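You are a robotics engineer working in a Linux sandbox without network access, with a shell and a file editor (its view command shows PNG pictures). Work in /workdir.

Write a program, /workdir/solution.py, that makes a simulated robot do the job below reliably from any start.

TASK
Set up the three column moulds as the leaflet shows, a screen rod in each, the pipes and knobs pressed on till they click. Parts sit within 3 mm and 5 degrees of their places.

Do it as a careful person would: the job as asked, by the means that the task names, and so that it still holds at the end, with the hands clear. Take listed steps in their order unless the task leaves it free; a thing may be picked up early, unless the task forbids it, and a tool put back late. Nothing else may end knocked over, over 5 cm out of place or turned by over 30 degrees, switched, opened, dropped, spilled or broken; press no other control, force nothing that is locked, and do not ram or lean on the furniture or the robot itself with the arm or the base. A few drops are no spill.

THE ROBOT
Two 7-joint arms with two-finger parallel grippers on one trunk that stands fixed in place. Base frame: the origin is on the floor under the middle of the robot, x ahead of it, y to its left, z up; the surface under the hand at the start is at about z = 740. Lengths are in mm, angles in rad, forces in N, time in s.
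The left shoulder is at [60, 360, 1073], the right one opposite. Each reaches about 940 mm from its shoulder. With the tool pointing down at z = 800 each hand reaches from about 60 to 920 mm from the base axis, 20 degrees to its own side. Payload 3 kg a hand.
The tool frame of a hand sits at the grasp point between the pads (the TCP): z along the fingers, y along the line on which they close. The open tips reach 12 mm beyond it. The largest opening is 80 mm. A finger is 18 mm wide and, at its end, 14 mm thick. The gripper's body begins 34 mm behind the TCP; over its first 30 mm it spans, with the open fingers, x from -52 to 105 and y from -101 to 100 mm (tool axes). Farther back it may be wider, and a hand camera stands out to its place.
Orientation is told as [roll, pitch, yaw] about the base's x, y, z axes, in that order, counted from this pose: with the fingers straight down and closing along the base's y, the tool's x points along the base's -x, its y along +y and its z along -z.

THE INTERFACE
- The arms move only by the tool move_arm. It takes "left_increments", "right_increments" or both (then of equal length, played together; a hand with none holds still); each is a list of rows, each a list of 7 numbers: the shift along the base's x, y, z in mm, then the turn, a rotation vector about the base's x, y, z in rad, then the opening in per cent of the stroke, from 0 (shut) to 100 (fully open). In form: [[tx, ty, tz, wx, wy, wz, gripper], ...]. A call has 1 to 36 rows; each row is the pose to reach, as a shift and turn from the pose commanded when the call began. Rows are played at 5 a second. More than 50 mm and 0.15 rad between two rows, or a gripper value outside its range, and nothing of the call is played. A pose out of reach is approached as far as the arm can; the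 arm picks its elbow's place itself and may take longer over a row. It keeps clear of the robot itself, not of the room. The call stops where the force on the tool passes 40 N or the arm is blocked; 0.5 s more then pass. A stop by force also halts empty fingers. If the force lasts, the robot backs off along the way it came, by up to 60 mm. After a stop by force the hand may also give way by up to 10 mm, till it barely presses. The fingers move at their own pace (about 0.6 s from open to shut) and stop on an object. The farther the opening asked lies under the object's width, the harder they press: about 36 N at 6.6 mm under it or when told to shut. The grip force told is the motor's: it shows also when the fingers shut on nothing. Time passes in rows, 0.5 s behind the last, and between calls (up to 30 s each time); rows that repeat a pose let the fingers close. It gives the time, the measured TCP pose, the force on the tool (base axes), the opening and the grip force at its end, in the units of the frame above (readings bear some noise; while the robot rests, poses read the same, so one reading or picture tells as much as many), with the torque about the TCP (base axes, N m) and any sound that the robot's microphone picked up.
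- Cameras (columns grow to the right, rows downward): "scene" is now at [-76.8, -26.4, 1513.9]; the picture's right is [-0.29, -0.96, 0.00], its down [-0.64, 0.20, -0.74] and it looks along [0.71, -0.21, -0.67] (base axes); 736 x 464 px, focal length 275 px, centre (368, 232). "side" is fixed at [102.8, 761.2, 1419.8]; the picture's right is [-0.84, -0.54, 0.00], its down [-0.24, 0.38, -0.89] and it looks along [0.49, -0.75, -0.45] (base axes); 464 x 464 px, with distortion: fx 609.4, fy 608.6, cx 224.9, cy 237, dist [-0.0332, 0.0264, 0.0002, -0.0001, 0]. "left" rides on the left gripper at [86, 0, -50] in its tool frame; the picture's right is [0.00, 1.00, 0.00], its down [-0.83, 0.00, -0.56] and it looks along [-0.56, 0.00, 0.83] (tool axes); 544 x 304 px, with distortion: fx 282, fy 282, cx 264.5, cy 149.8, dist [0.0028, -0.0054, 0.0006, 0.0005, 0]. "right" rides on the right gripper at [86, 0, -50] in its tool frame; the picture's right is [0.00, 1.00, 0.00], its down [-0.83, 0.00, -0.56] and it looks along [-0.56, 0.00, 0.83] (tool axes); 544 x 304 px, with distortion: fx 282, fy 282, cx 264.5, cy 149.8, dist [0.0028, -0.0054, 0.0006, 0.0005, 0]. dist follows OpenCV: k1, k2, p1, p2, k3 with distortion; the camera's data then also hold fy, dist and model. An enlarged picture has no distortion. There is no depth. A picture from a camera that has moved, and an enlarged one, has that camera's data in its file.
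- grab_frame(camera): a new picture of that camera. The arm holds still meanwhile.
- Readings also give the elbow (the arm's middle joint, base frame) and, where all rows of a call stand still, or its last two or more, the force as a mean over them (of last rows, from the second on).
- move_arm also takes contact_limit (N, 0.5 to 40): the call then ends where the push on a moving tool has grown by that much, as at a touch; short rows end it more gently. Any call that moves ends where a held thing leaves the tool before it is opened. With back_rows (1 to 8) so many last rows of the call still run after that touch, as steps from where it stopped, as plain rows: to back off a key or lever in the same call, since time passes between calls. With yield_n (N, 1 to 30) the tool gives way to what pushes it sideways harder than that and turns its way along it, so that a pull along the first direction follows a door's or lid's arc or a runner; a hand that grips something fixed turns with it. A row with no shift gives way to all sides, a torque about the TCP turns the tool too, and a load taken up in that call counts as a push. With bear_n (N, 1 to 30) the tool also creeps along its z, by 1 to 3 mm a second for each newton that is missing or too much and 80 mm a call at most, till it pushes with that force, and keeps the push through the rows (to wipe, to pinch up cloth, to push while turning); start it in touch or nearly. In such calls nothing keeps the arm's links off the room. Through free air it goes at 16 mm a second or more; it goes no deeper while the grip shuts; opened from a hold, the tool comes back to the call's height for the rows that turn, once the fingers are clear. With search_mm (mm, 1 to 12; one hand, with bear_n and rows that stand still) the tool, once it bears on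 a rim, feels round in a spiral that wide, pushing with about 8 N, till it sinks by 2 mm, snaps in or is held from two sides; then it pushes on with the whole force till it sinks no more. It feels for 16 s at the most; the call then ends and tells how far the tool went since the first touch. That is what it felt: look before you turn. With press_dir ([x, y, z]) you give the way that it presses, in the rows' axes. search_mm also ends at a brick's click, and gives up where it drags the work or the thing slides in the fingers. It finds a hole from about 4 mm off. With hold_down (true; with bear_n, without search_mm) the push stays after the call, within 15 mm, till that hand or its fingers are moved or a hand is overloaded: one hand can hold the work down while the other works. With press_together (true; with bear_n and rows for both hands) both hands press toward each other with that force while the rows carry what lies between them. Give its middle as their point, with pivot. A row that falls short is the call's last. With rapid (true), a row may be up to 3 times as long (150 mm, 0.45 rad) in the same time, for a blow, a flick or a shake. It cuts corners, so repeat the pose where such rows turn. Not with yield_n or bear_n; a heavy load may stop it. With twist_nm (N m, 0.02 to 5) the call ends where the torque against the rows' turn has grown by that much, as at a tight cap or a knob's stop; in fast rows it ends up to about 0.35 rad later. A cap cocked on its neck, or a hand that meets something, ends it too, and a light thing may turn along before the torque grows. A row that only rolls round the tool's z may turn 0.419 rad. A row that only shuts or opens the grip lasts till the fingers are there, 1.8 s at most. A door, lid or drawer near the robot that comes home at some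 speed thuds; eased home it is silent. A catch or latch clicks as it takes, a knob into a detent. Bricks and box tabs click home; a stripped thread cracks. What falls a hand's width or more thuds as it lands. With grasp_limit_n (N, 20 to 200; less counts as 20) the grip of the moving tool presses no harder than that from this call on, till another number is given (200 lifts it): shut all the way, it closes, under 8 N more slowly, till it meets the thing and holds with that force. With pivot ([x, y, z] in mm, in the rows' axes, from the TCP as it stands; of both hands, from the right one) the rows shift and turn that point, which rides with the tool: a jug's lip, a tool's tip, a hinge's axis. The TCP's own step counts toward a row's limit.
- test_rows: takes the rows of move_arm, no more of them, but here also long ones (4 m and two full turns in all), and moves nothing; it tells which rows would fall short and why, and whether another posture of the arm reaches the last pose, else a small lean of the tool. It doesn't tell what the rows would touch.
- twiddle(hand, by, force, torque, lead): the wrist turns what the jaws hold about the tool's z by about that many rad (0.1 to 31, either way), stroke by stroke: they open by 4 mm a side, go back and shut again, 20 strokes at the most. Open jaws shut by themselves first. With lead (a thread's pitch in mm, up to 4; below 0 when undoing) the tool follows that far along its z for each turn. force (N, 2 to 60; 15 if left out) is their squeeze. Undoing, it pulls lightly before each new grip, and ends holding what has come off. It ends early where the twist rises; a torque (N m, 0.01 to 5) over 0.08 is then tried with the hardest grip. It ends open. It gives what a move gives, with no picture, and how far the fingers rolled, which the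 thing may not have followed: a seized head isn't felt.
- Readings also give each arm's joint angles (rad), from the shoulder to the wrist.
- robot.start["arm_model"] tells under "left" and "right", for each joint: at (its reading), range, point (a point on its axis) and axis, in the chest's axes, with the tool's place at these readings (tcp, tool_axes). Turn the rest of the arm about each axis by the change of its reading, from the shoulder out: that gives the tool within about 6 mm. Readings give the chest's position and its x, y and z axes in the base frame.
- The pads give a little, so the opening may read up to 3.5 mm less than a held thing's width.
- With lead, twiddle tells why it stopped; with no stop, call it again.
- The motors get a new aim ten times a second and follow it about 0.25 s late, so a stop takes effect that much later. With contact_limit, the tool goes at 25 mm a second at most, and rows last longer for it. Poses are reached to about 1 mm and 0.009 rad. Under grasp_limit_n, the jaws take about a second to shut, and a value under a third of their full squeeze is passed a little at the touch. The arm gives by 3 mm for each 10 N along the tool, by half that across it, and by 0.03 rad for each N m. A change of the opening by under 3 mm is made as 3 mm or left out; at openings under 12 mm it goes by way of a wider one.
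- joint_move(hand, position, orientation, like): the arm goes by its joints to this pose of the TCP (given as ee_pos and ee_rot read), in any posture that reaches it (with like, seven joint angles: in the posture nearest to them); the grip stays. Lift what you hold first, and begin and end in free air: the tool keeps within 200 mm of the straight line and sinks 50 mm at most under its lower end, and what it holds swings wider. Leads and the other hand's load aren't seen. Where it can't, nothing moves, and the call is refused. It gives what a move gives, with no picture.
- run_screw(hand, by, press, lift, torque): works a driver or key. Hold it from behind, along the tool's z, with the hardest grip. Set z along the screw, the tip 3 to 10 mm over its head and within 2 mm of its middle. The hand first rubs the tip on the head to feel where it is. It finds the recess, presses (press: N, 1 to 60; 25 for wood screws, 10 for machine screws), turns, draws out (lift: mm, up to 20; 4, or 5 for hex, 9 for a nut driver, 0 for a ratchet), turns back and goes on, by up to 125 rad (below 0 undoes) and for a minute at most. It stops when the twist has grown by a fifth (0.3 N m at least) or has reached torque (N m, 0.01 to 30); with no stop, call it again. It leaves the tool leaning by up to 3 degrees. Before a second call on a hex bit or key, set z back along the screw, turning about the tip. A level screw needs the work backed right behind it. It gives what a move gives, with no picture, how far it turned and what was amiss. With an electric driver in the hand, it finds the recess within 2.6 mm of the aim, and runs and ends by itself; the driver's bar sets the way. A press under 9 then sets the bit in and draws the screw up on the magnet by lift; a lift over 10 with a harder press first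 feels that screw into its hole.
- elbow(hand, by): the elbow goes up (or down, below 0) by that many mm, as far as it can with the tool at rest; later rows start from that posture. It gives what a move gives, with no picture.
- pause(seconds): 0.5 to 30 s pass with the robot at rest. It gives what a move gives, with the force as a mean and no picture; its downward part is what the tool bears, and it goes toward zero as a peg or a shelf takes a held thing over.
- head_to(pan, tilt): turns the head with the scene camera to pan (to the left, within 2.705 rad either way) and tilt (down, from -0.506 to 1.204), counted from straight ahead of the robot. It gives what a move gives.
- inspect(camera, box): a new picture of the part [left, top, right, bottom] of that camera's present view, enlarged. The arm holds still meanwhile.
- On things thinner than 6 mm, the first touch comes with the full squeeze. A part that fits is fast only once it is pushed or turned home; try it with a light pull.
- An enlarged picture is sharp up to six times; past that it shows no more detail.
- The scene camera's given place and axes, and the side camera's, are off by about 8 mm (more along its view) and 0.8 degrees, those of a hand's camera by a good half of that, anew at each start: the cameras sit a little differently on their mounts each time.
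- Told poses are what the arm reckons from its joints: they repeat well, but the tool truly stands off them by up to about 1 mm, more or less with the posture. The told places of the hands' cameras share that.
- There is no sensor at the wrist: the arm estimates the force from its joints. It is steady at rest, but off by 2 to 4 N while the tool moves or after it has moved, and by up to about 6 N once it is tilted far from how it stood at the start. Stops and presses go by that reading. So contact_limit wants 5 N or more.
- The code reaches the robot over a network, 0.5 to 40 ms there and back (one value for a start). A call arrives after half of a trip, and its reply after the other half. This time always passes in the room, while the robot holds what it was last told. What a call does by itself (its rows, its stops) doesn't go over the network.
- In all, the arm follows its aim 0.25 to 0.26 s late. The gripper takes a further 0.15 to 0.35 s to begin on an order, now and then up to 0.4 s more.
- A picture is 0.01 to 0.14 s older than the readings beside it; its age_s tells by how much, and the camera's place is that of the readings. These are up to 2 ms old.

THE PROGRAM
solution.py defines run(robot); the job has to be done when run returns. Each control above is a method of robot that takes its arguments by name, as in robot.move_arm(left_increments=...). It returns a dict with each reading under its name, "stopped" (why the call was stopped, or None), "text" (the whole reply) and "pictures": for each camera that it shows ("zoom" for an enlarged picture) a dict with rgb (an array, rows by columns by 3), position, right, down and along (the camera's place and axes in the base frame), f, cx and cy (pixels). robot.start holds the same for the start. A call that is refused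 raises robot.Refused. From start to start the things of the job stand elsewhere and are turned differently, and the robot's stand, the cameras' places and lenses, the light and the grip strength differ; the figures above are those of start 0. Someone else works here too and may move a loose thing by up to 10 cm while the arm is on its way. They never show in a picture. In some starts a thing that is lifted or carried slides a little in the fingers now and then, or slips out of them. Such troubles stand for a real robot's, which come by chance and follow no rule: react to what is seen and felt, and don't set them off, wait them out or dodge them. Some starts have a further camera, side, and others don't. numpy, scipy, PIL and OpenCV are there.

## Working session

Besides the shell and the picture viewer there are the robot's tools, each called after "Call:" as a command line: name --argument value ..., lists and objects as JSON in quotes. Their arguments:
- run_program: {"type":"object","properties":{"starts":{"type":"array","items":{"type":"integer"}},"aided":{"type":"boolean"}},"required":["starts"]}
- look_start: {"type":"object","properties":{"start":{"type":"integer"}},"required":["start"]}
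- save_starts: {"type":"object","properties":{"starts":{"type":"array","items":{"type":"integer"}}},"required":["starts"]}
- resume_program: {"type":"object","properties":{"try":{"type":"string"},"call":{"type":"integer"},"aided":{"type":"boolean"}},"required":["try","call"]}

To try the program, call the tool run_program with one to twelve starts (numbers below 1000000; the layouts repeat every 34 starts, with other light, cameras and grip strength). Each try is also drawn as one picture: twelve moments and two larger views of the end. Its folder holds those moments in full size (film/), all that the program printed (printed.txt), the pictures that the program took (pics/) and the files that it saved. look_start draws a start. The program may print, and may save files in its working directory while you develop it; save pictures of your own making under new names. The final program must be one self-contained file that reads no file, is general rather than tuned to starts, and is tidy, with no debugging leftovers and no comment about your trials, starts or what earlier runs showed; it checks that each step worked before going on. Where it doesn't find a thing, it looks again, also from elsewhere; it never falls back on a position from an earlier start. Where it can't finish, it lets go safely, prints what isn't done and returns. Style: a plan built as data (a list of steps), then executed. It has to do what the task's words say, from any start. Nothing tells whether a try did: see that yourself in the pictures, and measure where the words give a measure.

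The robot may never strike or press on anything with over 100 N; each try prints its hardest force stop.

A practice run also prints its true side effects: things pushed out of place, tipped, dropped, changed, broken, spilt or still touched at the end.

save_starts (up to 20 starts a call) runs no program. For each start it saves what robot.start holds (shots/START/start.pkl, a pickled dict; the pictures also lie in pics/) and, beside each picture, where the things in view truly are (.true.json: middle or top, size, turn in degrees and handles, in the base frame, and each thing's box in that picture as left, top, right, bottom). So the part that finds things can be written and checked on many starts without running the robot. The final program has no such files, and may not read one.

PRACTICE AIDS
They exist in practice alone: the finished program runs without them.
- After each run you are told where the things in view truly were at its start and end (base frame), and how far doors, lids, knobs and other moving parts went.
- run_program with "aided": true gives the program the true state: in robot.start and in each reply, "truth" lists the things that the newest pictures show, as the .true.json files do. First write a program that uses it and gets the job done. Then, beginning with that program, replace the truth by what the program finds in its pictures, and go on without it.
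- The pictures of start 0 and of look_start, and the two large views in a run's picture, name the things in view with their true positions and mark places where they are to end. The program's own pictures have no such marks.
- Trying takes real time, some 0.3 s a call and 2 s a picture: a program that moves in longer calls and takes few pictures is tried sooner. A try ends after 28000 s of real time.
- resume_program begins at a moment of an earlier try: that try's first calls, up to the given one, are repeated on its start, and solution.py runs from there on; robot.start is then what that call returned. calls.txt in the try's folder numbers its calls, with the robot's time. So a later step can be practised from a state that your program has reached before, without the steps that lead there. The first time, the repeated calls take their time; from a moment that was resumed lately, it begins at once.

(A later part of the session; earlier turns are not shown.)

```bash
cd /workdir && wc -l src/*.py && cat src/a_shapes.py src/b_vision.py
```

```text
  223 src/a_shapes.py
  336 src/b_vision.py
  165 src/c_bench.py
  295 src/d_arm.py
  231 src/e_plan.py
  367 src/f_job.py
 1617 total
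"""Sets up the three column moulds: bungs, pipes, yoke, screen rods, lids and knobs.

Lengths are in mm and poses are 4 x 4 matrices in the robot's base frame. The parts are found
by fitting their outlines to pictures from the hand cameras, which are first calibrated on the
fixed base plate. Each part is looked at again between the fingers and over its place.
"""
from collections import Counter, namedtuple
from contextlib import suppress
from itertools import islice, product, takewhile

import cv2
import numpy as np
from numpy.linalg import inv, norm
from scipy import ndimage
from scipy.spatial import ConvexHull, cKDTree
from scipy.spatial.transform import Rotation

BENCH = 740.0


# ---------------------------------------------------------------- geometry

def shift(x=0.0, y=0.0, z=0.0):
    pose = np.eye(4)
    pose[:3, 3] = x, y, z
    return pose


def spin(x=0.0, y=0.0, z=0.0):
    pose = np.eye(4)
    pose[:3, :3] = Rotation.from_rotvec([x, y, z]).as_matrix()
    return pose


def turn_of(pose):
    return Rotation.from_matrix(pose[:3, :3]).as_rotvec()


def place_of(pose):
    return pose[:3, 3].copy()


def distance(first, second):
    return norm(first[:2, 3] - second[:2, 3])


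def tilt_of(pose):
    return np.arccos(np.clip(pose[2, 2], -1, 1))


def heading_of(pose):
    return np.arctan2(-pose[0, 1], pose[1, 1])


def apply(pose, points):
    return np.asarray(points) @ pose[:3, :3].T + pose[:3, 3]


def ramp(value, low, high):
    return np.clip((value - low) / (high - low), 0, 1)


def wrap(angle, period=2 * np.pi):
    return (angle + period / 2) % period - period / 2


DOWN = np.diag([-1.0, 1.0, -1.0, 1.0])


def tool_pose(x, y, z, yaw=0.0, lean=0.0):
    """The tool pointing down, leant about the line on which the fingers close."""
    return shift(x, y, z) @ spin(z=yaw) @ spin(y=lean) @ DOWN


def circle(radius, z, x=0.0, y=0.0):
    angle = np.linspace(0, 2 * np.pi, 64, endpoint=False)
    return np.c_[x + radius * np.cos(angle), y + radius * np.sin(angle), np.full(64, float(z))]


def lathe(profile, x=0.0, y=0.0):
    return np.vstack([circle(radius, z, x, y) for radius, z in profile])


def cuboid(xs, ys, zs):
    return np.array(list(product(xs, ys, zs)), float)


def skin(corners, step=5.0):
    """Points spread over the surface of a convex piece."""
    planes = np.unique(ConvexHull(corners).equations.round(3), axis=0)
    axes = [np.linspace(a, b, int((b - a) / step) + 2)
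            for a, b in zip(corners.min(0), corners.max(0))]
    grid = cuboid(*axes)
    heights = grid @ planes[:, :3].T + planes[:, 3]
    height = heights.max(1)
    onto = grid - height[:, None] * planes[heights.argmax(1), :3]
    return onto[abs(height) < step / 2]


def resample(loop, step):
    closed = np.vstack([loop, loop[:1]])
    along = np.r_[0, np.cumsum(norm(np.diff(closed, axis=0), axis=1))]
    marks = np.linspace(0, along[-1], max(12, int(along[-1] / step)), endpoint=False)
    return np.column_stack([np.interp(marks, along, column) for column in closed.T])


# ---------------------------------------------------------------- the parts

# Colours, told by log red/green (a), log blue/green (b) and log brightness (v), all counted
# from the colour of the bench.
TINTS = {
    "orange": lambda a, b, v: ramp(a, 0.35, 0.6) * ramp(b, -0.1, -0.3),
    "ochre": lambda a, b, v: ramp(a, 0.15, 0.3) * ramp(a, 0.7, 0.55) * ramp(b, -0.25, -0.45),
    "pink": lambda a, b, v: ramp(a, 0.2, 0.45) * ramp(b, -0.15, 0.0),
    "blue": lambda a, b, v: ramp(b - a, 0.15, 1.0) - 0.4 * ramp(b - a, 0.1, -0.3),
    "green": lambda a, b, v: ramp(a + b, -0.15, -0.35) * ramp(a, 0.02, -0.08),
    "black": lambda a, b, v: ramp(v, -0.1, -1.8),
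    "pale": lambda a, b, v: ramp(a - b, 0.07, 0.17) * ramp(a - b, 0.65, 0.45)
    * ramp(a, 0.0, 0.05) * ramp(v, -0.25, 0.45),
    "bright": lambda a, b, v: 2.5 * v,
}

# A way to hold a part: the width between the pads, the gap left on each side before closing,
# the least height of the finger tips above the part's foot, the place along the part, the turn
# of the hand, how far the fingers stay short of the middle, and whether the part can be set in
# its place when held so.
Hold = namedtuple("Hold", "width gap low y yaw short final", defaults=(0.0, 0.0, 0.0, True))
ROUND = tuple(np.radians(np.arange(0, 360, 7.5)))


class Shape:
    """A part as convex pieces, with bores through it and rims that show on its faces.

    When it has fallen over it comes to rest in one of its `lies` (degrees from upright), and is
    taken by its `waist`. Let go no more than `sway` degrees from upright, it rights itself.
    """

    def __init__(self, name, tint, pieces, level, metal=(), bores=(), rims=(), holds=(),
                 turns=ROUND, lies=(), waist=None, sway=0):
        self.name, self.tint, self.level, self.body, self.metal = name, tint, level, pieces, metal
        self.pieces = [(piece, tint) for piece in pieces] + [(piece, None) for piece in metal]
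        self.bores, self.rims, self.holds, self.turns = bores, rims, holds, turns
        self.lies, self.waist, self.sway = np.radians(lies), waist, np.radians(sway)
        self.round = turns is ROUND
        self.corners = np.vstack([*pieces, *metal])
        self.cloud = np.vstack([skin(piece) for piece, _ in self.pieces])
        self.height = self.corners[:, 2].max()

    def lie(self, tilt):
        """The pose in which the part touches the ground at a tilt, its middle over the origin."""
        pose = spin(y=tilt) @ shift(z=-self.height / 2)
        return shift(z=-apply(pose, self.corners)[:, 2].min()) @ pose


def bore(radius, low, high, y=0.0):
    return circle(radius, low, y=y), circle(radius, high, y=y)


# A rim is a circle, the side of it that is brighter (1 inside, -1 outside), and the way it faces.
PITCH, POST, PLATE = 80.0, 128.0, 18.0
SOCKETS = (PITCH, 0.0, -PITCH)
BASE = Shape(
    "base", "green", [cuboid((-37.85, 37.85), (-144.8, 144.8), (0.6, PLATE))], PLATE,
    metal=[lathe(profile, y=y) for y in (POST, -POST)
           for profile in ([(8, PLATE), (8, 90)], [(4, 90), (4, 104), (2, 107.2)])],
    rims=[(circle(15.5, PLATE, y=y), -1, 1) for y in SOCKETS]
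    + [(circle(3.75, PLATE + 1.7, x, y), 1, 1) for x in (28, -28) for y in (135, -135)],
    turns=(0, np.pi))
BUNG = Shape(
    "bung", "orange",
    [lathe([(13, 0), (15, 2), (15, 10)]), lathe([(27, 10), (28, 11), (28, 21), (27, 22)]),
     lathe([(22, 22), (22, 30), (19.5, 34)])], 19,
    holds=[Hold(44, 9, 24), Hold(56, 9, 13), Hold(44, 9, 24, short=2, final=False),
           Hold(56, 9, 10, short=8, final=False)],
    lies=(36, 90, 123, 180), waist=Hold(56, 9, 6), sway=50)
PIPE = Shape(
    "pipe", "pale", [lathe([(24.7, 0), (25, 0.3), (25, 109.7), (24.7, 110)])], 110,
    bores=[bore(22.3, 0, 110)], rims=[(circle(22.3, 110), -1, 1), (circle(22.3, 0), -1, -1)],
    holds=[Hold(50, 9, 84)], lies=(90,), waist=Hold(50, 9, 80), sway=8)
YOKE = Shape(
    "yoke", "ochre",
    [cuboid((-11.8, 11.8), ys, (0, 10))
     for ys in ((-140.7, -108), (-52, -28), (28, 52), (108, 140.7))]
    + [lathe([(32.1, 0), (33, 0.9), (33, 9.1), (32.1, 10)], y=y) for y in SOCKETS], 8,
    bores=[bore(26, 0.9, 9.1, y) for y in SOCKETS] + [bore(5.2, 0, 10, y) for y in (POST, -POST)],
    holds=[Hold(66, 7, 2.5, yaw=np.pi / 2)]
    + [Hold(31, 9, 2.5, PITCH / 2, yaw, final=False) for yaw in (0, np.pi)],
    turns=(0, np.pi))
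ROD = Shape(
    "rod", "pink", [lathe([(21.5, 0), (21.5, 4)])], 3,
    metal=[lathe([(3, 4), (3, 139), (1.5, 142)])], holds=[Hold(6, 12, 106)],
    lies=(97.8,), waist=Hold(6, 12, 68), sway=6)
LID = Shape(
    "lid", "blue",
    [lathe([(19.8, 0), (21.8, 2.8), (21.8, 8)]), lathe([(27, 8), (28, 9), (28, 19), (27, 20)])], 15,
    rims=[(circle(3.7, 20), -1, 1)], holds=[Hold(56, 9, 11)],
    lies=(90, 180), waist=Hold(56, 9, 3), sway=50)
KNOB = Shape(
    "knob", "black",
    [lathe([(11.2, 0), (11.5, 0.5), (11.5, 13), (10.4, 17.5), (7.3, 20.5), (2.6, 22)])], 11,
    holds=[Hold(23, 9, 3)], lies=(90,), waist=Hold(23, 9, 0), sway=25)
KIT = {PIPE: 3, ROD: 3, YOKE: 1, BUNG: 3, LID: 3, KNOB: 3}


class Thing:
    def __init__(self, shape, pose):
        self.shape, self.pose = shape, pose
        self.seated = shape is BASE

    def cloud(self):
        return apply(self.pose, self.shape.cloud)

    def middle(self):
        return apply(self.pose, (0, 0, self.shape.height / 2))

    def fallen(self):
        return self.shape.round and tilt_of(self.pose) > 0.45


def finger_boxes(opening):
    return [((-x, x), tuple(sorted((side * opening / 2, side * (opening / 2 + thick)))), zs)
            for side in (1, -1) for x, thick, zs in ((9, 15, (-6, 12)), (10.5, 28, (-34, -6)))]


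# ---------------------------------------------------------------- vision

CELL = 2.0
XS, YS = np.arange(480, 1040, CELL), np.arange(-880, 320, CELL)
CELLS = np.stack(np.meshgrid(XS, YS, [0.0], indexing="ij"), -1)[:, :, 0].astype(np.float32)
Edges = namedtuple("Edges", "points slopes gaps weights clear metal")


class Match(namedtuple("Match", "seen share")):
    """How much of a thing's outline a view can judge, and the share of that which it shows."""

    @property
    def merit(self):
        return self.seen * self.share


def fill(image, outline, value):
    corners = np.int32(np.clip(outline, -2e4, 2e4) * 16)
    cv2.fillConvexPoly(image, corners, value, shift=4)


def hull_of(pixels):
    return cv2.convexHull(np.float32(pixels), returnPoints=False)[:, 0]


def blot(size, hulls, holes):
    """The mask of some convex outlines, less what shows through both ends of each hole."""
    mask = np.zeros(size, np.uint8)
    for hull in hulls:
        fill(mask, hull, 1)
    for ends in holes:
        first, second = (blot(size, [end], ()) for end in ends)
        mask[cv2.erode(first & second, np.ones((2, 2))) > 0] = 0
    return mask


def sample(image, pixels):
    pixels = np.float32(np.clip(pixels, -1e4, 1e4))
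    return cv2.remap(image, pixels[..., 0], pixels[..., 1], cv2.INTER_LINEAR,
                     borderMode=cv2.BORDER_REPLICATE)


class Camera:
    """What is learnt about a hand's camera: how it is off its told pose, and the bench's colour."""

    def __init__(self):
        self.error = np.eye(4)
        self.bench = None


class View:
    """A picture with the pose of the camera and of the fingers that show in it."""

    def __init__(self, camera, picture, tool, opening):
        self.camera, self.tool = camera, tool
        self.f = picture["f"]
        self.centre = np.array([picture["cx"], picture["cy"]]) - 0.5
        rgb = np.ascontiguousarray(picture["rgb"])
        if picture.get("dist") is not None:
            lens = np.array([[self.f, 0, self.centre[0]], [0, self.f, self.centre[1]], [0, 0, 1]])
            maps = cv2.initUndistortRectifyMap(lens, np.array(picture["dist"], float), None, lens,
                                               rgb.shape[1::-1], cv2.CV_32FC2)[0]
            rgb = sample(rgb, maps)
        self.rgb, self.size = np.float32(rgb), rgb.shape[:2]
        axes = np.column_stack([picture[name] for name in ("right", "down", "along")])
        self.told = shift(*picture["position"]) @ spin(*turn_of(axes))
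        self.fingers = [apply(tool, cuboid(*(np.add(span, (-1.5, 1.5)) for span in box)))
                        for box in finger_boxes(opening)]
        if camera.bench is None:
            camera.bench = self.bench_colour()
        self.bench = camera.bench
        a, b, v = self.colours(cv2.blur(self.rgb, (3, 3))[::3, ::3])
        bare = np.hypot(a, b) < 0.06
        if bare.mean() > 0.05:
            self.bench = camera.bench * np.exp(np.clip(np.median(v[bare]), -0.4, 0.5))

    def pose(self):
        return self.told @ self.camera.error

    def project(self, points):
        """The pixels at which points show; those behind the camera land far outside."""
        local = apply(inv(self.pose()), points)
        return self.centre + self.f * local[..., :2] / np.maximum(local[..., 2:], 2.0)

    def ground(self, pixels, height):
        """The points at a height that show at some pixels."""
        pose, flat = self.pose(), (pixels - self.centre) / self.f
        rays = flat @ pose[:3, :2].T + pose[:3, 2]
        return pose[:3, 3] + rays * (height - pose[2, 3]) / np.minimum(rays[..., 2:], -0.01)

    def grain(self, thing):
        """The size of a pixel at a thing."""
        return norm(place_of(thing.pose) - place_of(self.pose())) / self.f

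    def inside(self, pixels, margin=0):
        return ((pixels > margin) & (pixels < np.array(self.size[::-1]) - 1 - margin)).all(-1)

    def bench_colour(self):
        pixels = self.project(CELLS[40:180:3, ::3] + (0, 0, BENCH))
        colours = sample(cv2.blur(self.rgb, (3, 3)), pixels)[self.inside(pixels)]
        logs = np.log(colours + 6)
        hues = logs[:, ::2] - logs[:, 1:2]
        crowd = cKDTree(hues).query_ball_point(hues, 0.04, return_length=True)
        return np.median(colours[norm(hues - hues[crowd.argmax()], axis=1) < 0.06], axis=0)

    def colours(self, rgb):
        red, green, blue = np.moveaxis(np.log((rgb + 6) / (self.bench + 6)), -1, 0)
        return red - green, blue - green, (red + green + blue) / 3

    def mask(self, thing, pieces):
        corners = [self.project(apply(thing.pose, piece)) for piece in pieces]
        holes = [[self.project(apply(thing.pose, end)) for end in ends]
                 for ends in thing.shape.bores]
        return blot(self.size, [pixels[hull_of(pixels)] for pixels in corners], holes)

    def cover(self, things):
        """For each pixel, the top height of the tallest piece or finger that shows in it."""
        tops = np.zeros(self.size, np.float32)
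        for thing in things:
            if not self.inside(self.project(thing.cloud()[::7]), -30).any():
                continue
            pieces = [piece for piece, _ in thing.shape.pieces]
            for group in [pieces] if thing.shape.bores else [[piece] for piece in pieces]:
                top = apply(thing.pose, np.vstack(group))[:, 2].max()
                np.maximum(tops, self.mask(thing, group) * np.float32(top), out=tops)
        for finger in self.fingers:
            pixels = self.project(finger)
            fill(tops, pixels[hull_of(pixels)], 1e4)
        return cv2.dilate(tops, np.ones((5, 5)))

    def outline(self, thing):
        """Yields the tint, points, pixels and outward normals of a thing's edges in this view."""
        shape, eye = thing.shape, place_of(self.pose())
        loops = []
        for piece, tint in shape.pieces:
            points = apply(thing.pose, piece)
            loops.append((points[hull_of(self.project(points))], 1, tint))
        loops += [(apply(thing.pose, end), -1, shape.tint) for ends in shape.bores for end in ends]
        for rim, side, facing in shape.rims:
            points = apply(thing.pose, rim)
            if facing * (eye - points[0]) @ thing.pose[:3, 2] > 0:
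                loops.append((points, side, "bright"))
        own = self.mask(thing, [piece for piece, _ in shape.pieces])
        step = np.clip(5 * self.grain(thing), 0.6, 1.5) * (1 if shape.round else 1.6)
        groups = {}
        for loop, side, tint in loops:
            points = resample(loop, step)
            pixels = self.project(points)
            ahead = np.roll(pixels, -1, 0) - np.roll(pixels, 1, 0)
            normals = ahead[:, ::-1] * (1, -1) / (norm(ahead, axis=1)[:, None] + 1e-9)
            normals *= side * np.sign(((pixels - pixels.mean(0)) * normals).sum())
            free = sample(own, (pixels + 2 * normals)[None])[0] == 0
            groups.setdefault(tint, []).append(
                np.c_[points, pixels, normals][free | (tint == "bright")])
        for tint, parts in groups.items():
            table = np.vstack(parts)
            if len(table):
                yield tint, table[:, :3], table[:, 3:5], table[:, 5:]

    def edges(self, thing, window, cover):
        """Looks for the thing's edges within a window (mm) of where its pose puts them."""
        to_camera, found, total = inv(self.pose()), [], 0
        for tint, points, pixels, normals in self.outline(thing):
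            total += len(points) * (tint is not None)
            keep = self.inside(pixels, 4) & (sample(cover, pixels[None])[0] < points[:, 2] + 3)
            if not keep.any():
                continue
            points, pixels, normals = points[keep], pixels[keep], normals[keep]
            local = apply(to_camera, points)
            grain = local[:, 2] / self.f
            gaps, weights, clear = self.search(pixels, normals, window / np.median(grain), tint)
            slopes = np.c_[normals, -(normals * local[:, :2]).sum(1) / local[:, 2]]
            metal = np.full(len(points), tint is None)
            found.append((points, slopes, gaps * grain, weights, clear, metal))
        if not found:
            return None, 0.0
        edges = Edges(*(np.concatenate(column) for column in zip(*found)))
        return edges, edges.clear.sum() / max(total, 1)

    def search(self, pixels, normals, window, tint):
        """The offset of the best edge along each normal, its weight, and whether it tells."""
        window = max(window, 1.5)
        steps = np.arange(-window - 4, window + 4.1, 0.5)
        lines = pixels[:, None] + steps[:, None] * normals[:, None]
        across = (normals[:, ::-1] * (1, -1))[:, None]
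        profile = sum(sample(self.rgb, lines + k * across) for k in (-1, 0, 1)) / 3
        rise = 2 * norm(ndimage.gaussian_filter1d(profile, 1.6, axis=1, order=1), axis=2)
        contrast, clear = np.ones_like(rise), np.zeros(len(pixels), bool)
        if tint:
            level = ndimage.uniform_filter1d(TINTS[tint](*self.colours(profile)), 3, axis=1)
            contrast = np.clip(np.roll(level, 5, 1) - np.roll(level, -5, 1), 0, 1)
            middle = len(steps) // 2
            clear = (level[:, middle + 5:].min(1) < 0.5) | (tint == "bright")
        before, after = np.roll(rise, 1, 1), np.roll(rise, -1, 1)
        peak = (rise >= before) & (rise > after) & (abs(steps) <= window + 1)
        merit = peak * np.sqrt(rise) * (contrast + 0.05) * np.exp(-0.5 * (steps / window) ** 2)
        best = np.arange(len(pixels)), merit.argmax(1)
        bend = np.minimum(before[best] - 2 * rise[best] + after[best], -1e-6)
        gaps = steps[best[1]] + np.clip(0.25 * (before[best] - after[best]) / bend, -0.5, 0.5)
        weights = peak[best] * ramp(rise[best], 1.0, 5.0) * ramp(contrast[best], 0.02, 0.3)
        return gaps, weights, clear | (weights > 0.5) & (tint is not None)

    def match(self, thing, others, metal=False):
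        """How well a thing's coloured pieces, or else its metal ones, show where it is put."""
        near = max(0.7, 1.1 * self.grain(thing))
        cover = self.cover([other for other in others if other is not thing])
        edges, seen = self.edges(thing, near, cover)
        judged = [] if edges is None else edges.metal if metal else edges.clear
        if np.sum(judged) < 12:
            return Match(0.0, 0.0)
        shows = (abs(edges.gaps) < near) & (edges.weights > 0.3)
        return Match(1.0 if metal else seen, shows[judged].mean())

    def unknown(self, tint, known):
        """How far each pixel has a tint, where no known thing accounts for it."""
        return np.clip(2 * TINTS[tint](*self.colours(self.rgb)), 0, 1) * (self.cover(known) == 0)

    def from_above(self, image, height):
        """An image of this view laid onto the grid of cells at a height, and where it is valid."""
        pixels = self.project(CELLS + np.float32((0, 0, height)))
        return sample(np.float32(image), pixels), self.inside(pixels)


def fit(views, things, others, spread, windows, frame=None, camera_spread=(0,) * 6):
    """Moves things, and the camera if it is given a spread, till the outlines lie on the edges.

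    A spread tells how far each of three shifts and three turns is expected to be off, along the
    base's axes at the thing's foot unless a frame is given.
    """
    camera, error = views[0].camera, views[0].camera.error
    starts = [thing.pose for thing in things]
    frames = [shift(*place_of(pose)) if frame is None else frame for pose in starts]
    scale = np.r_[camera_spread, np.tile(spread, len(things))]
    covers = {(view, thing): view.cover([other for other in others if other is not thing])
              for view in views for thing in things}
    state = np.zeros(len(scale))
    for window in windows:
        rows, gaps, weights = [], [], []
        for (view, thing), cover in covers.items():
            edges, _ = view.edges(thing, window, cover)
            if edges is None:
                continue
            k = things.index(thing)
            own = edges.slopes @ view.pose()[:3, :3].T @ frames[k][:3, :3]
            block = np.zeros((len(own), len(scale)))
            block[:, :3] = -edges.slopes
            block[:, 3:6] = -np.cross(apply(inv(view.pose()), edges.points), edges.slopes)
            block[:, 6 * k + 6:6 * k + 9] = own
            block[:, 6 * k + 9:6 * k + 12] = np.cross(apply(inv(frames[k]), edges.points), own)
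            rows.append(block * scale)
            gaps.append(edges.gaps)
            weights.append(edges.weights * np.where(edges.metal, 0.3, 1))
        if not rows:
            return
        rows, gaps, weights = np.vstack(rows), np.concatenate(gaps), np.concatenate(weights)
        step = np.zeros(len(scale))
        for slack in (1.0, 0.5, 0.3, 0.3):
            trust = 4 * weights / (1 + ((gaps - rows @ step) / (slack * window)) ** 2)
            trust /= max(1.0, window) ** 2
            step = np.linalg.solve(rows.T * trust @ rows + np.eye(len(scale)),
                                   rows.T * trust @ gaps - state)
        state += step
        moves = [shift(*move[:3]) @ spin(*move[3:]) for move in (state * scale).reshape(-1, 6)]
        camera.error = error @ moves[0]
        for thing, start, axes, move in zip(things, starts, frames, moves[1:]):
            thing.pose = axes @ move @ inv(axes) @ start


def template(shape, pose):
    """A filter that answers to the shape seen from above, with other colours round it."""
    half = int((norm(apply(pose, shape.cloud)[:, :2], axis=1).max() + 12) / CELL)

    def flat(points):
        return apply(pose, points)[:, 1::-1] / CELL + half

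    pieces = [flat(piece) for piece, tint in shape.pieces if tint]
    body = blot((2 * half + 1,) * 2, [piece[hull_of(piece)] for piece in pieces],
                [[flat(end) for end in ends] for ends in shape.bores])
    away = ndimage.distance_transform_edt(body == 0) * CELL
    border = (away > 3) & (away < 11)
    return np.float32(body / body.sum() - border / border.sum())


def candidates(view, shape, known, allowed=True, most=6):
    """Likely poses of a shape standing on the bench, the best first."""
    image, valid = view.from_above(view.unknown(shape.tint, known), BENCH + shape.level)
    image *= valid
    poses = [spin(z=yaw) for yaw in ([0] if shape.round else np.radians(np.arange(-90, 90, 4)))]
    scores = np.array([cv2.filter2D(image, -1, template(shape, pose)) for pose in poses])
    best, found = scores.max(0) * allowed, []
    while len(found) < most and best.max() > 0.15:
        i, j = np.unravel_index(best.argmax(), best.shape)
        found.append(shift(XS[i], YS[j], BENCH) @ poses[scores[:, i, j].argmax()])
        cv2.circle(best, (int(j), int(i)), int((20 if shape.round else 50) / CELL), 0, -1)
    return found



def centroid(mask):
    moments = cv2.moments(mask, binaryImage=True)
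    return np.array([moments["m10"], moments["m01"]]) / moments["m00"]


def explain(view, shape, patch, valid):
    """The poses, standing or fallen, in which a shape covers a patch of the picture best."""
    headings = np.linspace(0, 2 * np.pi, max(24, int(0.6 * np.ptp(shape.corners))), endpoint=False)
    centre, found = centroid(patch), []
    for tilt in (0, *shape.lies):
        rated = []
        for heading in headings[:1 if shape.round and tilt % np.pi == 0 else None]:
            thing = Thing(shape, shift(z=BENCH) @ spin(z=heading) @ shape.lie(tilt))
            middle = apply(thing.pose, np.vstack(shape.body).mean(0))
            target, now = view.ground(centre, middle[2]), middle
            for _ in range(2):
                thing.pose = shift(*target - now) @ thing.pose
                mask = view.mask(thing, shape.body) & valid
                now = view.ground(centroid(mask), middle[2]) if mask.any() else target
            rated.append(((mask & patch).sum() / (mask | patch).sum(), thing.pose))
        rated.sort(key=lambda pair: -pair[0])
        found += rated[:20 if shape.metal else 4]
    best = max(overlap for overlap, _ in found)
    return [pose for overlap, pose in found if overlap > max(0.45, best - 0.2)]


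def guesses(view, shape, known, valid):
    """Poses in which a shape would account for the patches of its colour in a view."""
    valid = np.uint8(valid & (view.cover(known) == 0))
    tinted = cv2.morphologyEx(np.uint8(view.unknown(shape.tint, known) > 0.5), cv2.MORPH_CLOSE,
                              np.ones((3, 3)))
    _, labels, stats, centres = cv2.connectedComponentsWithStats(tinted & valid)
    grains = norm(view.ground(centres, BENCH) - place_of(view.pose()), axis=1) / view.f
    widths = np.sort(np.ptp(np.vstack(shape.body), axis=0))
    sizes = stats[:, cv2.CC_STAT_AREA] * grains ** 2 / (widths[1] * widths[2])
    return [pose for label in np.nonzero((sizes > 0.06) & (sizes < 2))[0] if label
            for pose in explain(view, shape, np.uint8(labels == label), valid)]
```

```bash
cd /workdir && cat src/c_bench.py src/d_arm.py
```

```text
# ---------------------------------------------------------------- the bench

RESTING, LEANING = (5, 5, 0, 0, 0, 0.08), (5, 5, 8, 0.2, 0.2, 0.1)
CLUTTER_HEIGHT = 72.0
SHEET_SLOPE = 1.8


class Bench:
    """Where the base and the parts are, and what else stands on the bench."""

    def __init__(self, base):
        self.base, self.things = base, [base]
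        self.front, self.back = np.full(len(YS), XS[0]), np.full(len(YS), XS[-1])
        self.clutter = np.zeros((0, 3))

    def loose(self, shape=None):
        return [thing for thing in self.things
                if not thing.seated and shape in (None, thing.shape)]

    def missing(self, shape):
        return KIT[shape] - sum(thing.shape is shape for thing in self.things)

    def cloud(self, without=()):
        return np.vstack([self.clutter]
                         + [thing.cloud() for thing in self.things if thing not in without])

    def holds(self, points, margin=0.0):
        """Whether points lie over the open part of the bench."""
        column = np.clip(np.int32((points[..., 1] - YS[0]) / CELL), 0, len(YS) - 1)
        x = points[..., 0]
        return (x > self.front[column] + margin) & (x < self.back[column] - margin)

    def find_edges(self, views):
        """Finds how far the bare bench reaches to the front and to the back."""
        parts = cKDTree(self.cloud()[:, :2])
        bare = parts.query(CELLS[..., :2], distance_upper_bound=8)[0] < 8
        for view in views:
            image, valid = view.from_above(self.sort_pixels(view)[0], BENCH)
            bare |= valid & (image > 0.5)
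        labels, _ = ndimage.label(ndimage.binary_opening(bare, np.ones((3, 3))))
        bare = labels == np.bincount(labels[labels > 0]).argmax()
        back = ndimage.grey_closing(np.where(bare, XS[:, None], XS[0]).max(0), 45)
        self.back = ndimage.grey_opening(back, 25)
        front = np.where(bare, XS[:, None], XS[-1]).min(0)
        self.front = ndimage.grey_opening(front, 45)

    @staticmethod
    def sort_pixels(view):
        """Masks of bare bench and of brown card, which lies flat."""
        a, b, v = view.colours(cv2.GaussianBlur(view.rgb, (0, 0), 1.2))
        bare = (a - b < 0.07 + 0.3 * np.clip(v, 0, 0.3)) & (a - b > -0.4) & (abs(a + b) < 0.2)
        return bare, (a - b > 0.5) & (v > 0)

    def map_clutter(self, views):
        """Makes a cloud of all that is no part: boxes, card, and the sheets that lean behind."""
        shape = CELLS.shape[:2]
        seen, bare, card = (np.zeros((2, *shape), bool) for _ in range(3))
        for view in views:
            shown = view.cover(self.things) == 0
            layers = np.dstack([shown, *self.sort_pixels(view)])
            for k, height in enumerate((0, CLUTTER_HEIGHT)):
                image, valid = view.from_above(layers, BENCH + height)
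                valid &= image[..., 0] > 0.9
                seen[k] |= valid
                bare[k] |= valid & (image[..., 1] > 0.5)
                card[k] |= valid & (image[..., 2] > 0.5)
        within, patch = self.holds(CELLS, 4), np.ones((9, 9))
        solid = seen & ~bare & ~card
        feet = ndimage.binary_opening(solid[0] & within, patch)
        boxes = ndimage.binary_opening(solid[1], patch) & within
        boxes &= ndimage.maximum_filter(feet, (23, 9), origin=(-9, 0))
        labels, count = ndimage.label(boxes)
        cells = [np.argwhere(labels == label + 1)[:, ::-1] for label in range(count)]
        boxes = blot(shape, [some[hull_of(some)] for some in cells if len(some) > 400], ())
        heights = np.clip((XS[:, None] - self.back) * SHEET_SLOPE, 0, 304)
        heights[:, self.back <= XS[0]] = 304
        heights[:, seen[0].mean(0) < 0.1] = 0
        heights = np.maximum(heights, 2.0 * ndimage.binary_opening(card[0] & ~bare[0], patch))
        heights = np.maximum(heights, CLUTTER_HEIGHT * boxes)
        tops = ndimage.maximum_filter(heights, 3)[::4, ::4, None]
        lows = ndimage.minimum_filter(tops, 3)
        levels = np.arange(0, 300, 8.0)
        i, j, k = np.nonzero((tops > 0) & (levels <= tops) & (levels > lows - 8))
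        self.clutter = np.c_[XS[4 * i], YS[4 * j], BENCH + levels[k]]

    def locate(self, views, thing, instead=None):
        """Fits a thing that rests on the bench to the views, and tells how well it matches."""
        others = [other for other in self.things if other is not instead]
        fit(views, [thing], others, RESTING, (6, 4, 2.5, 1.5, 1))
        return max((view.match(thing, others) for view in views), key=lambda match: match.merit)

    def confirm(self, views, things):
        """Looks for things where they were, and forgets those that are plainly gone."""
        for thing in things:
            near = [view for view in views if view.match(thing, self.things).seen > 0.3]
            if not near:
                continue
            trial = Thing(thing.shape, thing.pose)
            match = self.locate(near, trial, thing)
            if match.share > 0.55:
                thing.pose = trial.pose
            elif match.seen > 0.55 and match.share < 0.4:
                self.things.remove(thing)

    def search(self, views, least=0.35):
        """Looks for the parts whose places are not known."""
        for shape in filter(self.missing, KIT):
            trials = []
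            for view in views:
                for pose in candidates(view, shape, self.things, self.holds(CELLS, -10)):
                    trial = Thing(shape, pose)
                    trials.append((self.locate([view], trial), trial))
            for match, trial in sorted(trials, key=lambda pair: -pair[0].merit):
                if (self.missing(shape) and match.share > 0.72 and match.merit > least
                        and self.has_room(trial)):
                    self.locate(views, trial)
                    self.things.append(trial)

    def guesses(self, view, shape):
        pixels = np.moveaxis(np.indices(view.size)[::-1], 0, -1)
        return guesses(view, shape, self.things, self.holds(view.ground(pixels, BENCH)))

    def suspects(self, view, shape):
        """What may be a missing part, standing or fallen, the likeliest first."""
        poses = candidates(view, shape, self.things, self.holds(CELLS, -10))
        trials = [Thing(shape, pose) for pose in poses + self.guesses(view, shape)]
        rated = [(self.locate([view], trial), trial) for trial in trials]
        found = []
        for match, trial in sorted(rated, key=lambda pair: -pair[0].merit):
            if (match.share > 0.55 and match.merit > 0.3 and self.has_room(trial)
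                    and all(norm(trial.middle() - other.middle()) > 20 + shape.height
                            for other in found)):
                found.append(trial)
        return found

    def rate(self, views, thing):
        """The share of a thing's outline that several views show where it is put."""
        matches = [view.match(thing, self.things, metal) for view in views
                   for metal in {False, bool(thing.shape.metal)}]
        return sum(match.merit for match in matches) / (sum(match.seen for match in matches) + 0.1)

    def identify(self, views, suspect):
        """Tells from close views how a suspect lies, and adds it if it is the part."""
        shape = suspect.shape
        trials = [Thing(shape, pose) for view in views for pose in self.guesses(view, shape)]
        trials = [suspect] + [trial for trial in trials
                              if norm(trial.middle() - suspect.middle()) < 30 + shape.height]
        for spread in (RESTING, LEANING):
            for trial in trials:
                fit(views, [trial], self.things, spread, (9, 6, 4, 2.5, 1.5, 1, 0.7))
            trials = sorted(trials, key=lambda trial: 0.03 * trial.fallen()
                            - self.rate(views, trial))[:10]
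            share = self.rate(views, trials[0])
            if share > 0.8:
                break
        if share > 0.62 and self.has_room(trials[0]):
            self.things.append(trials[0])

    def has_room(self, thing):
        """Whether a thing could be where it seems to be, without sharing space with another."""
        solid = self.cloud()
        gaps = cKDTree(solid[solid[:, 2] > BENCH + 3]).query(thing.cloud())[0]
        return (gaps < 3).mean() < 0.06


# ---------------------------------------------------------------- the arms

class Trouble(Exception):
    """A step went wrong; the bench is looked at again and the step is tried anew."""


class Stuck(Exception):
    """The job cannot go on."""


CAMERA_PLACE = (86.1, 0.0, -50.3)
WIDEST, HARDEST_PRESS = 80.0, 33.0
ROW_SHIFT, ROW_TURN, SLOW = 45.0, 0.13, 18.0
# The hand's body, a block on its side and its camera, as boxes in the tool frame.
BODY = [((-25, 25), (-104, 104), (-64, -34)), ((-35, 35), (-104, 104), (-100, -64)),
        ((-56, -25), (-20, 20), (-85, -47)), ((25, 113), (-20, 20), (-88, -46))]
FLANGE, WRIST_OFFSET, STRETCH, LINK_RADIUS, YAW_MIDDLE, YAW_PLAY = 207, 88, 719.4, 56, 0.76, 2.68
ROOMY, FAR = 18.0, 30.0
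# Hands and loads cross the bench this high above it, over the tallest loose part.
CRUISE = 158.0


def box_gap(points, boxes):
    """The least distance from points to boxes, told up to FAR."""
    low, high = np.moveaxis(np.array(boxes, float), -1, 0)
    points = points[((points > low.min(0) - FAR) & (points < high.max(0) + FAR)).all(1)][:, None]
    outside = np.maximum(np.maximum(low - points, points - high), 0)
    return np.sqrt((outside ** 2).sum(-1).min(initial=FAR ** 2))


def line_gap(points, start, end):
    way, points = end - start, points - start
    along = np.clip(points @ way / (way @ way), 0, 1)
    return np.sqrt(((points - along[:, None] * way) ** 2).sum(1).min(initial=1e6))


def lift_off_bench(tool):
    """How far a tool has to be raised for the fingers and the hand to stay off the bench."""
    lifts = [0.0]
    for boxes, margin in ((finger_boxes(WIDEST), 2.5), (BODY, 5.5)):
        lowest = (np.array(boxes) * tool[2, :3, None]).min(2).sum(1).min()
        lifts.append(BENCH + margin - tool[2, 3] - lowest)
    return max(lifts)


def unit(vector):
    return vector / norm(vector)


class Arm:
    """One arm with its hand and camera, and the part that it holds."""

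    def __init__(self, robot, side):
        self.robot, self.side, self.reply = robot, side, robot.start
        self.sign = 1 if side == "left" else -1
        self.shoulder = np.add(robot.start["chest position"], (60, 360 * self.sign, 0))
        self.camera, self.wide = Camera(), robot.start["pictures"][side]
        self.bias = np.zeros(3)
        self.bias = self.wide["position"] - apply(self.pose(), CAMERA_PLACE)
        self.aim, self.opening = self.pose(), WIDEST
        self.load = self.held = self.hold = None
        self.snapped = False

    def reading(self, name):
        return np.array(self.reply[f"{self.side}_{name}"], float)

    def pose(self):
        roll, pitch, yaw = self.reading("ee_rot")
        place = shift(*self.reading("ee_pos") + self.bias)
        return place @ spin(z=yaw) @ spin(y=pitch) @ spin(x=roll) @ DOWN

    def grips(self, hold):
        return hold.width - 5 < self.reading("gripper_width") < hold.width + 3

    # -- where the arm can be

    def wrist(self, tool):
        along = tool[:3, 2]
        flange = tool[:3, 3] - FLANGE * along
        out = flange - self.shoulder
        return flange - WRIST_OFFSET * unit(out - along * (out @ along))

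    def yaw(self, tool):
        """The hand's heading, and how far that is from the middle of the last joint's range."""
        x, y, _ = tool[:3, 3] - self.shoulder
        middle = np.arctan2(y, x) - self.sign * YAW_MIDDLE
        off = wrap(heading_of(tool) - middle)
        return middle + off, abs(off)

    def slack(self, tool):
        """How much farther than this pose the arm could stretch; below zero if out of reach."""
        return STRETCH - norm(self.wrist(tool) - self.shoulder)

    def clearance(self, tool, opening, cloud):
        """The least distance from hand, wrist and forearm to a cloud; zero if on the bench."""
        boxes, wrist = BODY + finger_boxes(opening), self.wrist(tool)
        if lift_off_bench(tool) > 0.5 or wrist[2] < BENCH + 65:
            return 0.0
        back = unit(self.shoulder - wrist)
        across = 75 * unit(np.cross(back, tool[:3, 2]))
        flange = apply(tool, (0, 0, -FLANGE))
        links = [(apply(tool, (0, 0, -150)), flange), (wrist - across, wrist + across),
                 (wrist, wrist + 150 * back)]
        high_up = cloud[cloud[:, 2] > min(wrist[2], links[0][0][2]) - LINK_RADIUS - FAR - 20]
        return min(box_gap(apply(inv(tool), cloud), boxes),
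                   *(line_gap(high_up, *link) - LINK_RADIUS for link in links))

    def sweep(self, start, end, bow=0.0, pace=ROW_SHIFT):
        """Poses from one to another, turning the way that the last joint allows."""
        ends = []
        for pose in (start, end):
            yaw = self.yaw(pose)[0]
            ends.append(np.r_[place_of(pose), yaw, turn_of(spin(z=-yaw) @ pose @ DOWN)])
        way = ends[1] - ends[0]
        rows = max((norm(way[:3]) + np.pi * bow) / pace, norm(way[3:]) / ROW_TURN)
        poses = []
        for share in np.linspace(0, 1, int(rows) + 2):
            now = ends[0] + share * way
            now[:2] += bow * np.sin(np.pi * share) * unit(self.shoulder[:2] - now[:2])
            poses.append(shift(*now[:3]) @ spin(z=now[3]) @ spin(*now[4:]) @ DOWN)
        return poses

    def lowest(self, tool):
        """The height of the lowest point of the fingers and of what they hold."""
        points = np.vstack([cuboid(*box) for box in finger_boxes(self.opening)])
        if self.load:
            points = np.vstack([points, apply(self.held, self.load.shape.cloud)])
        return apply(tool, points)[:, 2].min()

    def cruising(self, tool):
        """A pose raised, if need be, to where the hand may cross the bench."""
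        return self.within_reach(shift(z=max(BENCH + CRUISE - self.lowest(tool), 0)) @ tool)

    def leeway(self):
        """How far the load could slide down and still be held."""
        return self.load.shape.height - self.hold.low

    def passes(self, tool, opening, cloud):
        if self.slack(tool) < 0:
            return False
        if self.load:
            own = self.load.shape.cloud
            box = np.c_[own.min(0) - (0, 0, self.leeway()), own.max(0)]
            if box_gap(apply(inv(tool @ self.held), cloud), [box]) < 10:
                return False
        return self.clearance(tool, opening, cloud) > ROOMY

    def within_reach(self, tool, slack=1.5):
        """A pose drawn toward the shoulder till the arm has some slack."""
        for _ in range(3):
            inward = unit((self.shoulder - self.wrist(tool)) * (1, 1, 0))
            tool = shift(*inward * max(slack - self.slack(tool), 0)) @ tool
        return tool

    def route(self, goal, opening, cloud):
        """The lowest way up, across and down to a goal that keeps clear of a cloud."""
        ends = [self.cruising(pose) for pose in (self.aim, goal)]
        slack = min(12, *map(self.slack, ends))
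        for rise, bow in sorted(product(range(0, 330, 25), (0, 80, 160)), key=sum):
            level = min(pose[2, 3] for pose in ends) + rise
            tops = [shift(z=max(level - pose[2, 3], 0)) @ pose for pose in ends]
            across = [self.within_reach(pose, slack) for pose in self.sweep(*tops, bow)]
            if all(self.passes(pose, opening, cloud) for pose in across):
                marks = [self.aim, ends[0], *across, ends[1], goal]
                paces = [SLOW] + [ROW_SHIFT + 4] * (len(marks) - 3) + [SLOW]
                return [pose for start, end, pace in zip(marks, marks[1:], paces)
                        if not np.allclose(start, end, atol=0.002)
                        for pose in self.sweep(start, end, pace=pace)[1:]] or [goal]
        return None

    def reaches(self, stops):
        """Asks the robot whether its joints allow the way to each of some poses in turn."""
        marks = [self.aim] + [pose for stop in stops
                              for pose in (self.cruising(stop), stop, self.cruising(stop))]
        poses = [pose for start, end in zip(marks, marks[1:])
                 for pose in self.sweep(start, end, pace=100)[:0:-4][::-1]]
        rows = {f"{self.side}_increments": [self.row(pose) for pose in poses[:36]]}
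        try:
            return "fall short" not in self.robot.test_rows(**rows)["text"]
        except self.robot.Refused:
            return False

    # -- moving

    def row(self, pose):
        return np.r_[place_of(pose) - place_of(self.aim), turn_of(pose @ inv(self.aim)),
                     100 * self.opening / WIDEST].tolist()

    def play(self, poses, **options):
        """Moves through poses; tells why the move was stopped, if it was."""
        while poses:
            rows = list(takewhile(lambda row: norm(row[3:6]) < 2.6, map(self.row, poses[:36])))
            try:
                self.reply = self.robot.move_arm(**{f"{self.side}_increments": rows}, **options)
            except self.robot.Refused as refusal:
                raise Trouble(f"a move was refused ({refusal})") from refusal
            self.snapped |= any(line.startswith("heard") and "snap" in line
                                for line in self.reply["text"].splitlines())
            if self.reply["stopped"]:
                self.aim = self.pose()
                return self.reply["stopped"]
            self.aim, poses = poses[len(rows) - 1], poses[len(rows):]
        return None

    def check_load(self):
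        if self.load and not self.grips(self.hold):
            name, self.load = self.load.shape.name, None
            raise Trouble(f"the {name} left the fingers")

    def follow(self, poses):
        stopped = self.play(poses + poses[-1:])
        self.check_load()
        if stopped:
            raise Trouble(f"the {self.side} arm was stopped on its way")

    def go(self, goal):
        self.follow(self.sweep(self.aim, goal, pace=SLOW)[1:])

    def move(self, x=0.0, y=0.0, z=0.0):
        self.go(shift(x, y, z) @ self.aim)

    def nudge(self, goal):
        """Moves by what the readings tell to be missing to a goal."""
        now = self.pose()
        turned = spin(*turn_of(goal @ inv(now))) @ shift(*-place_of(self.aim)) @ self.aim
        self.go(shift(*place_of(self.aim) + place_of(goal) - place_of(now)) @ turned)

    def travel(self, goal, bench, opening=None):
        cloud = bench.cloud() if bench else np.zeros((0, 3))
        self.opening = self.opening if opening is None else opening
        if distance(self.aim, self.pose()) > 3 or abs(self.aim[2, 3] - self.pose()[2, 3]) > 3:
            self.aim = self.pose()
        poses = self.route(goal, max(self.opening, self.reading("gripper_width")), cloud)
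        if poses is None:
            raise Trouble(f"no clear way for the {self.side} arm")
        self.follow(poses)
        if norm(place_of(self.pose()) - place_of(goal)) > 2:
            self.nudge(goal)
        error = inv(goal) @ self.pose()
        if norm(place_of(error)) > 5 or norm(turn_of(error)) > 0.04:
            raise Trouble(f"the {self.side} arm fell short of its goal")

    def lower(self, depth, limit=7.0):
        """Goes straight down till it is there or touches something; tells if it got there."""
        goal, rest, stop = shift(z=-depth) @ self.aim, self.reading("force"), np.inf
        for _ in range(5):
            count = int(abs(self.aim[2, 3] - goal[2, 3]) / 5) + 1
            steps = np.linspace(self.aim[2, 3] - goal[2, 3], 0, count + 1)[1:]
            stopped = self.play([shift(z=step) @ goal for step in steps], contact_limit=limit)
            self.check_load()
            if not stopped:
                return True
            height = self.aim[2, 3]
            self.aim = shift(z=height - goal[2, 3]) @ goal
            if norm(self.reading("force") - rest) > 4 or height > stop - 1.5:
                break
            stop = height
        return False

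    def press(self):
        """Pushes straight down, a little harder each time, till something snaps; then eases off."""
        rest = self.aim
        for depth in np.arange(4, 45, 4):
            if self.snapped or self.reading("force")[2] > HARDEST_PRESS:
                break
            if self.play([shift(z=-depth + 2) @ rest, shift(z=-depth) @ rest]):
                break
        self.go(shift(z=self.pose()[2, 3] - self.aim[2, 3] - 1) @ self.aim)

    def set_opening(self, opening):
        self.opening = min(opening, WIDEST)
        self.play([self.aim] * 3)

    # -- looking

    def look(self, points=None):
        """Takes a picture, enlarged round some points if they are given."""
        tool, width = self.pose(), self.reading("gripper_width")
        if points is None:
            picture = self.robot.grab_frame(camera=self.side)["pictures"][self.side]
            return View(self.camera, picture, tool, width)
        mount = shift(*CAMERA_PLACE) @ spin(y=-0.596) @ spin(z=np.pi / 2) @ self.camera.error
        local = apply(inv(tool @ mount), points)
        pixels = self.wide["f"] * local[:, :2] / np.maximum(local[:, 2:], 2.0)
        pixels += self.wide["cx"], self.wide["cy"]
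        size = np.array(self.wide["rgb"].shape[1::-1])
        half = size / 2 * np.clip((np.ptp(np.clip(pixels, 0, size), axis=0) + 24) / size,
                                  1 / 6, 1).max()
        middle = (np.clip(pixels.min(0), 0, size) + np.clip(pixels.max(0), 0, size)) / 2
        middle = np.clip(middle, half, size - half)
        box = [int(round(edge)) for edge in (*middle - half, *middle + half)]
        picture = self.robot.inspect(camera=self.side, box=box)["pictures"]["zoom"]
        return View(self.camera, picture, tool, width)
```

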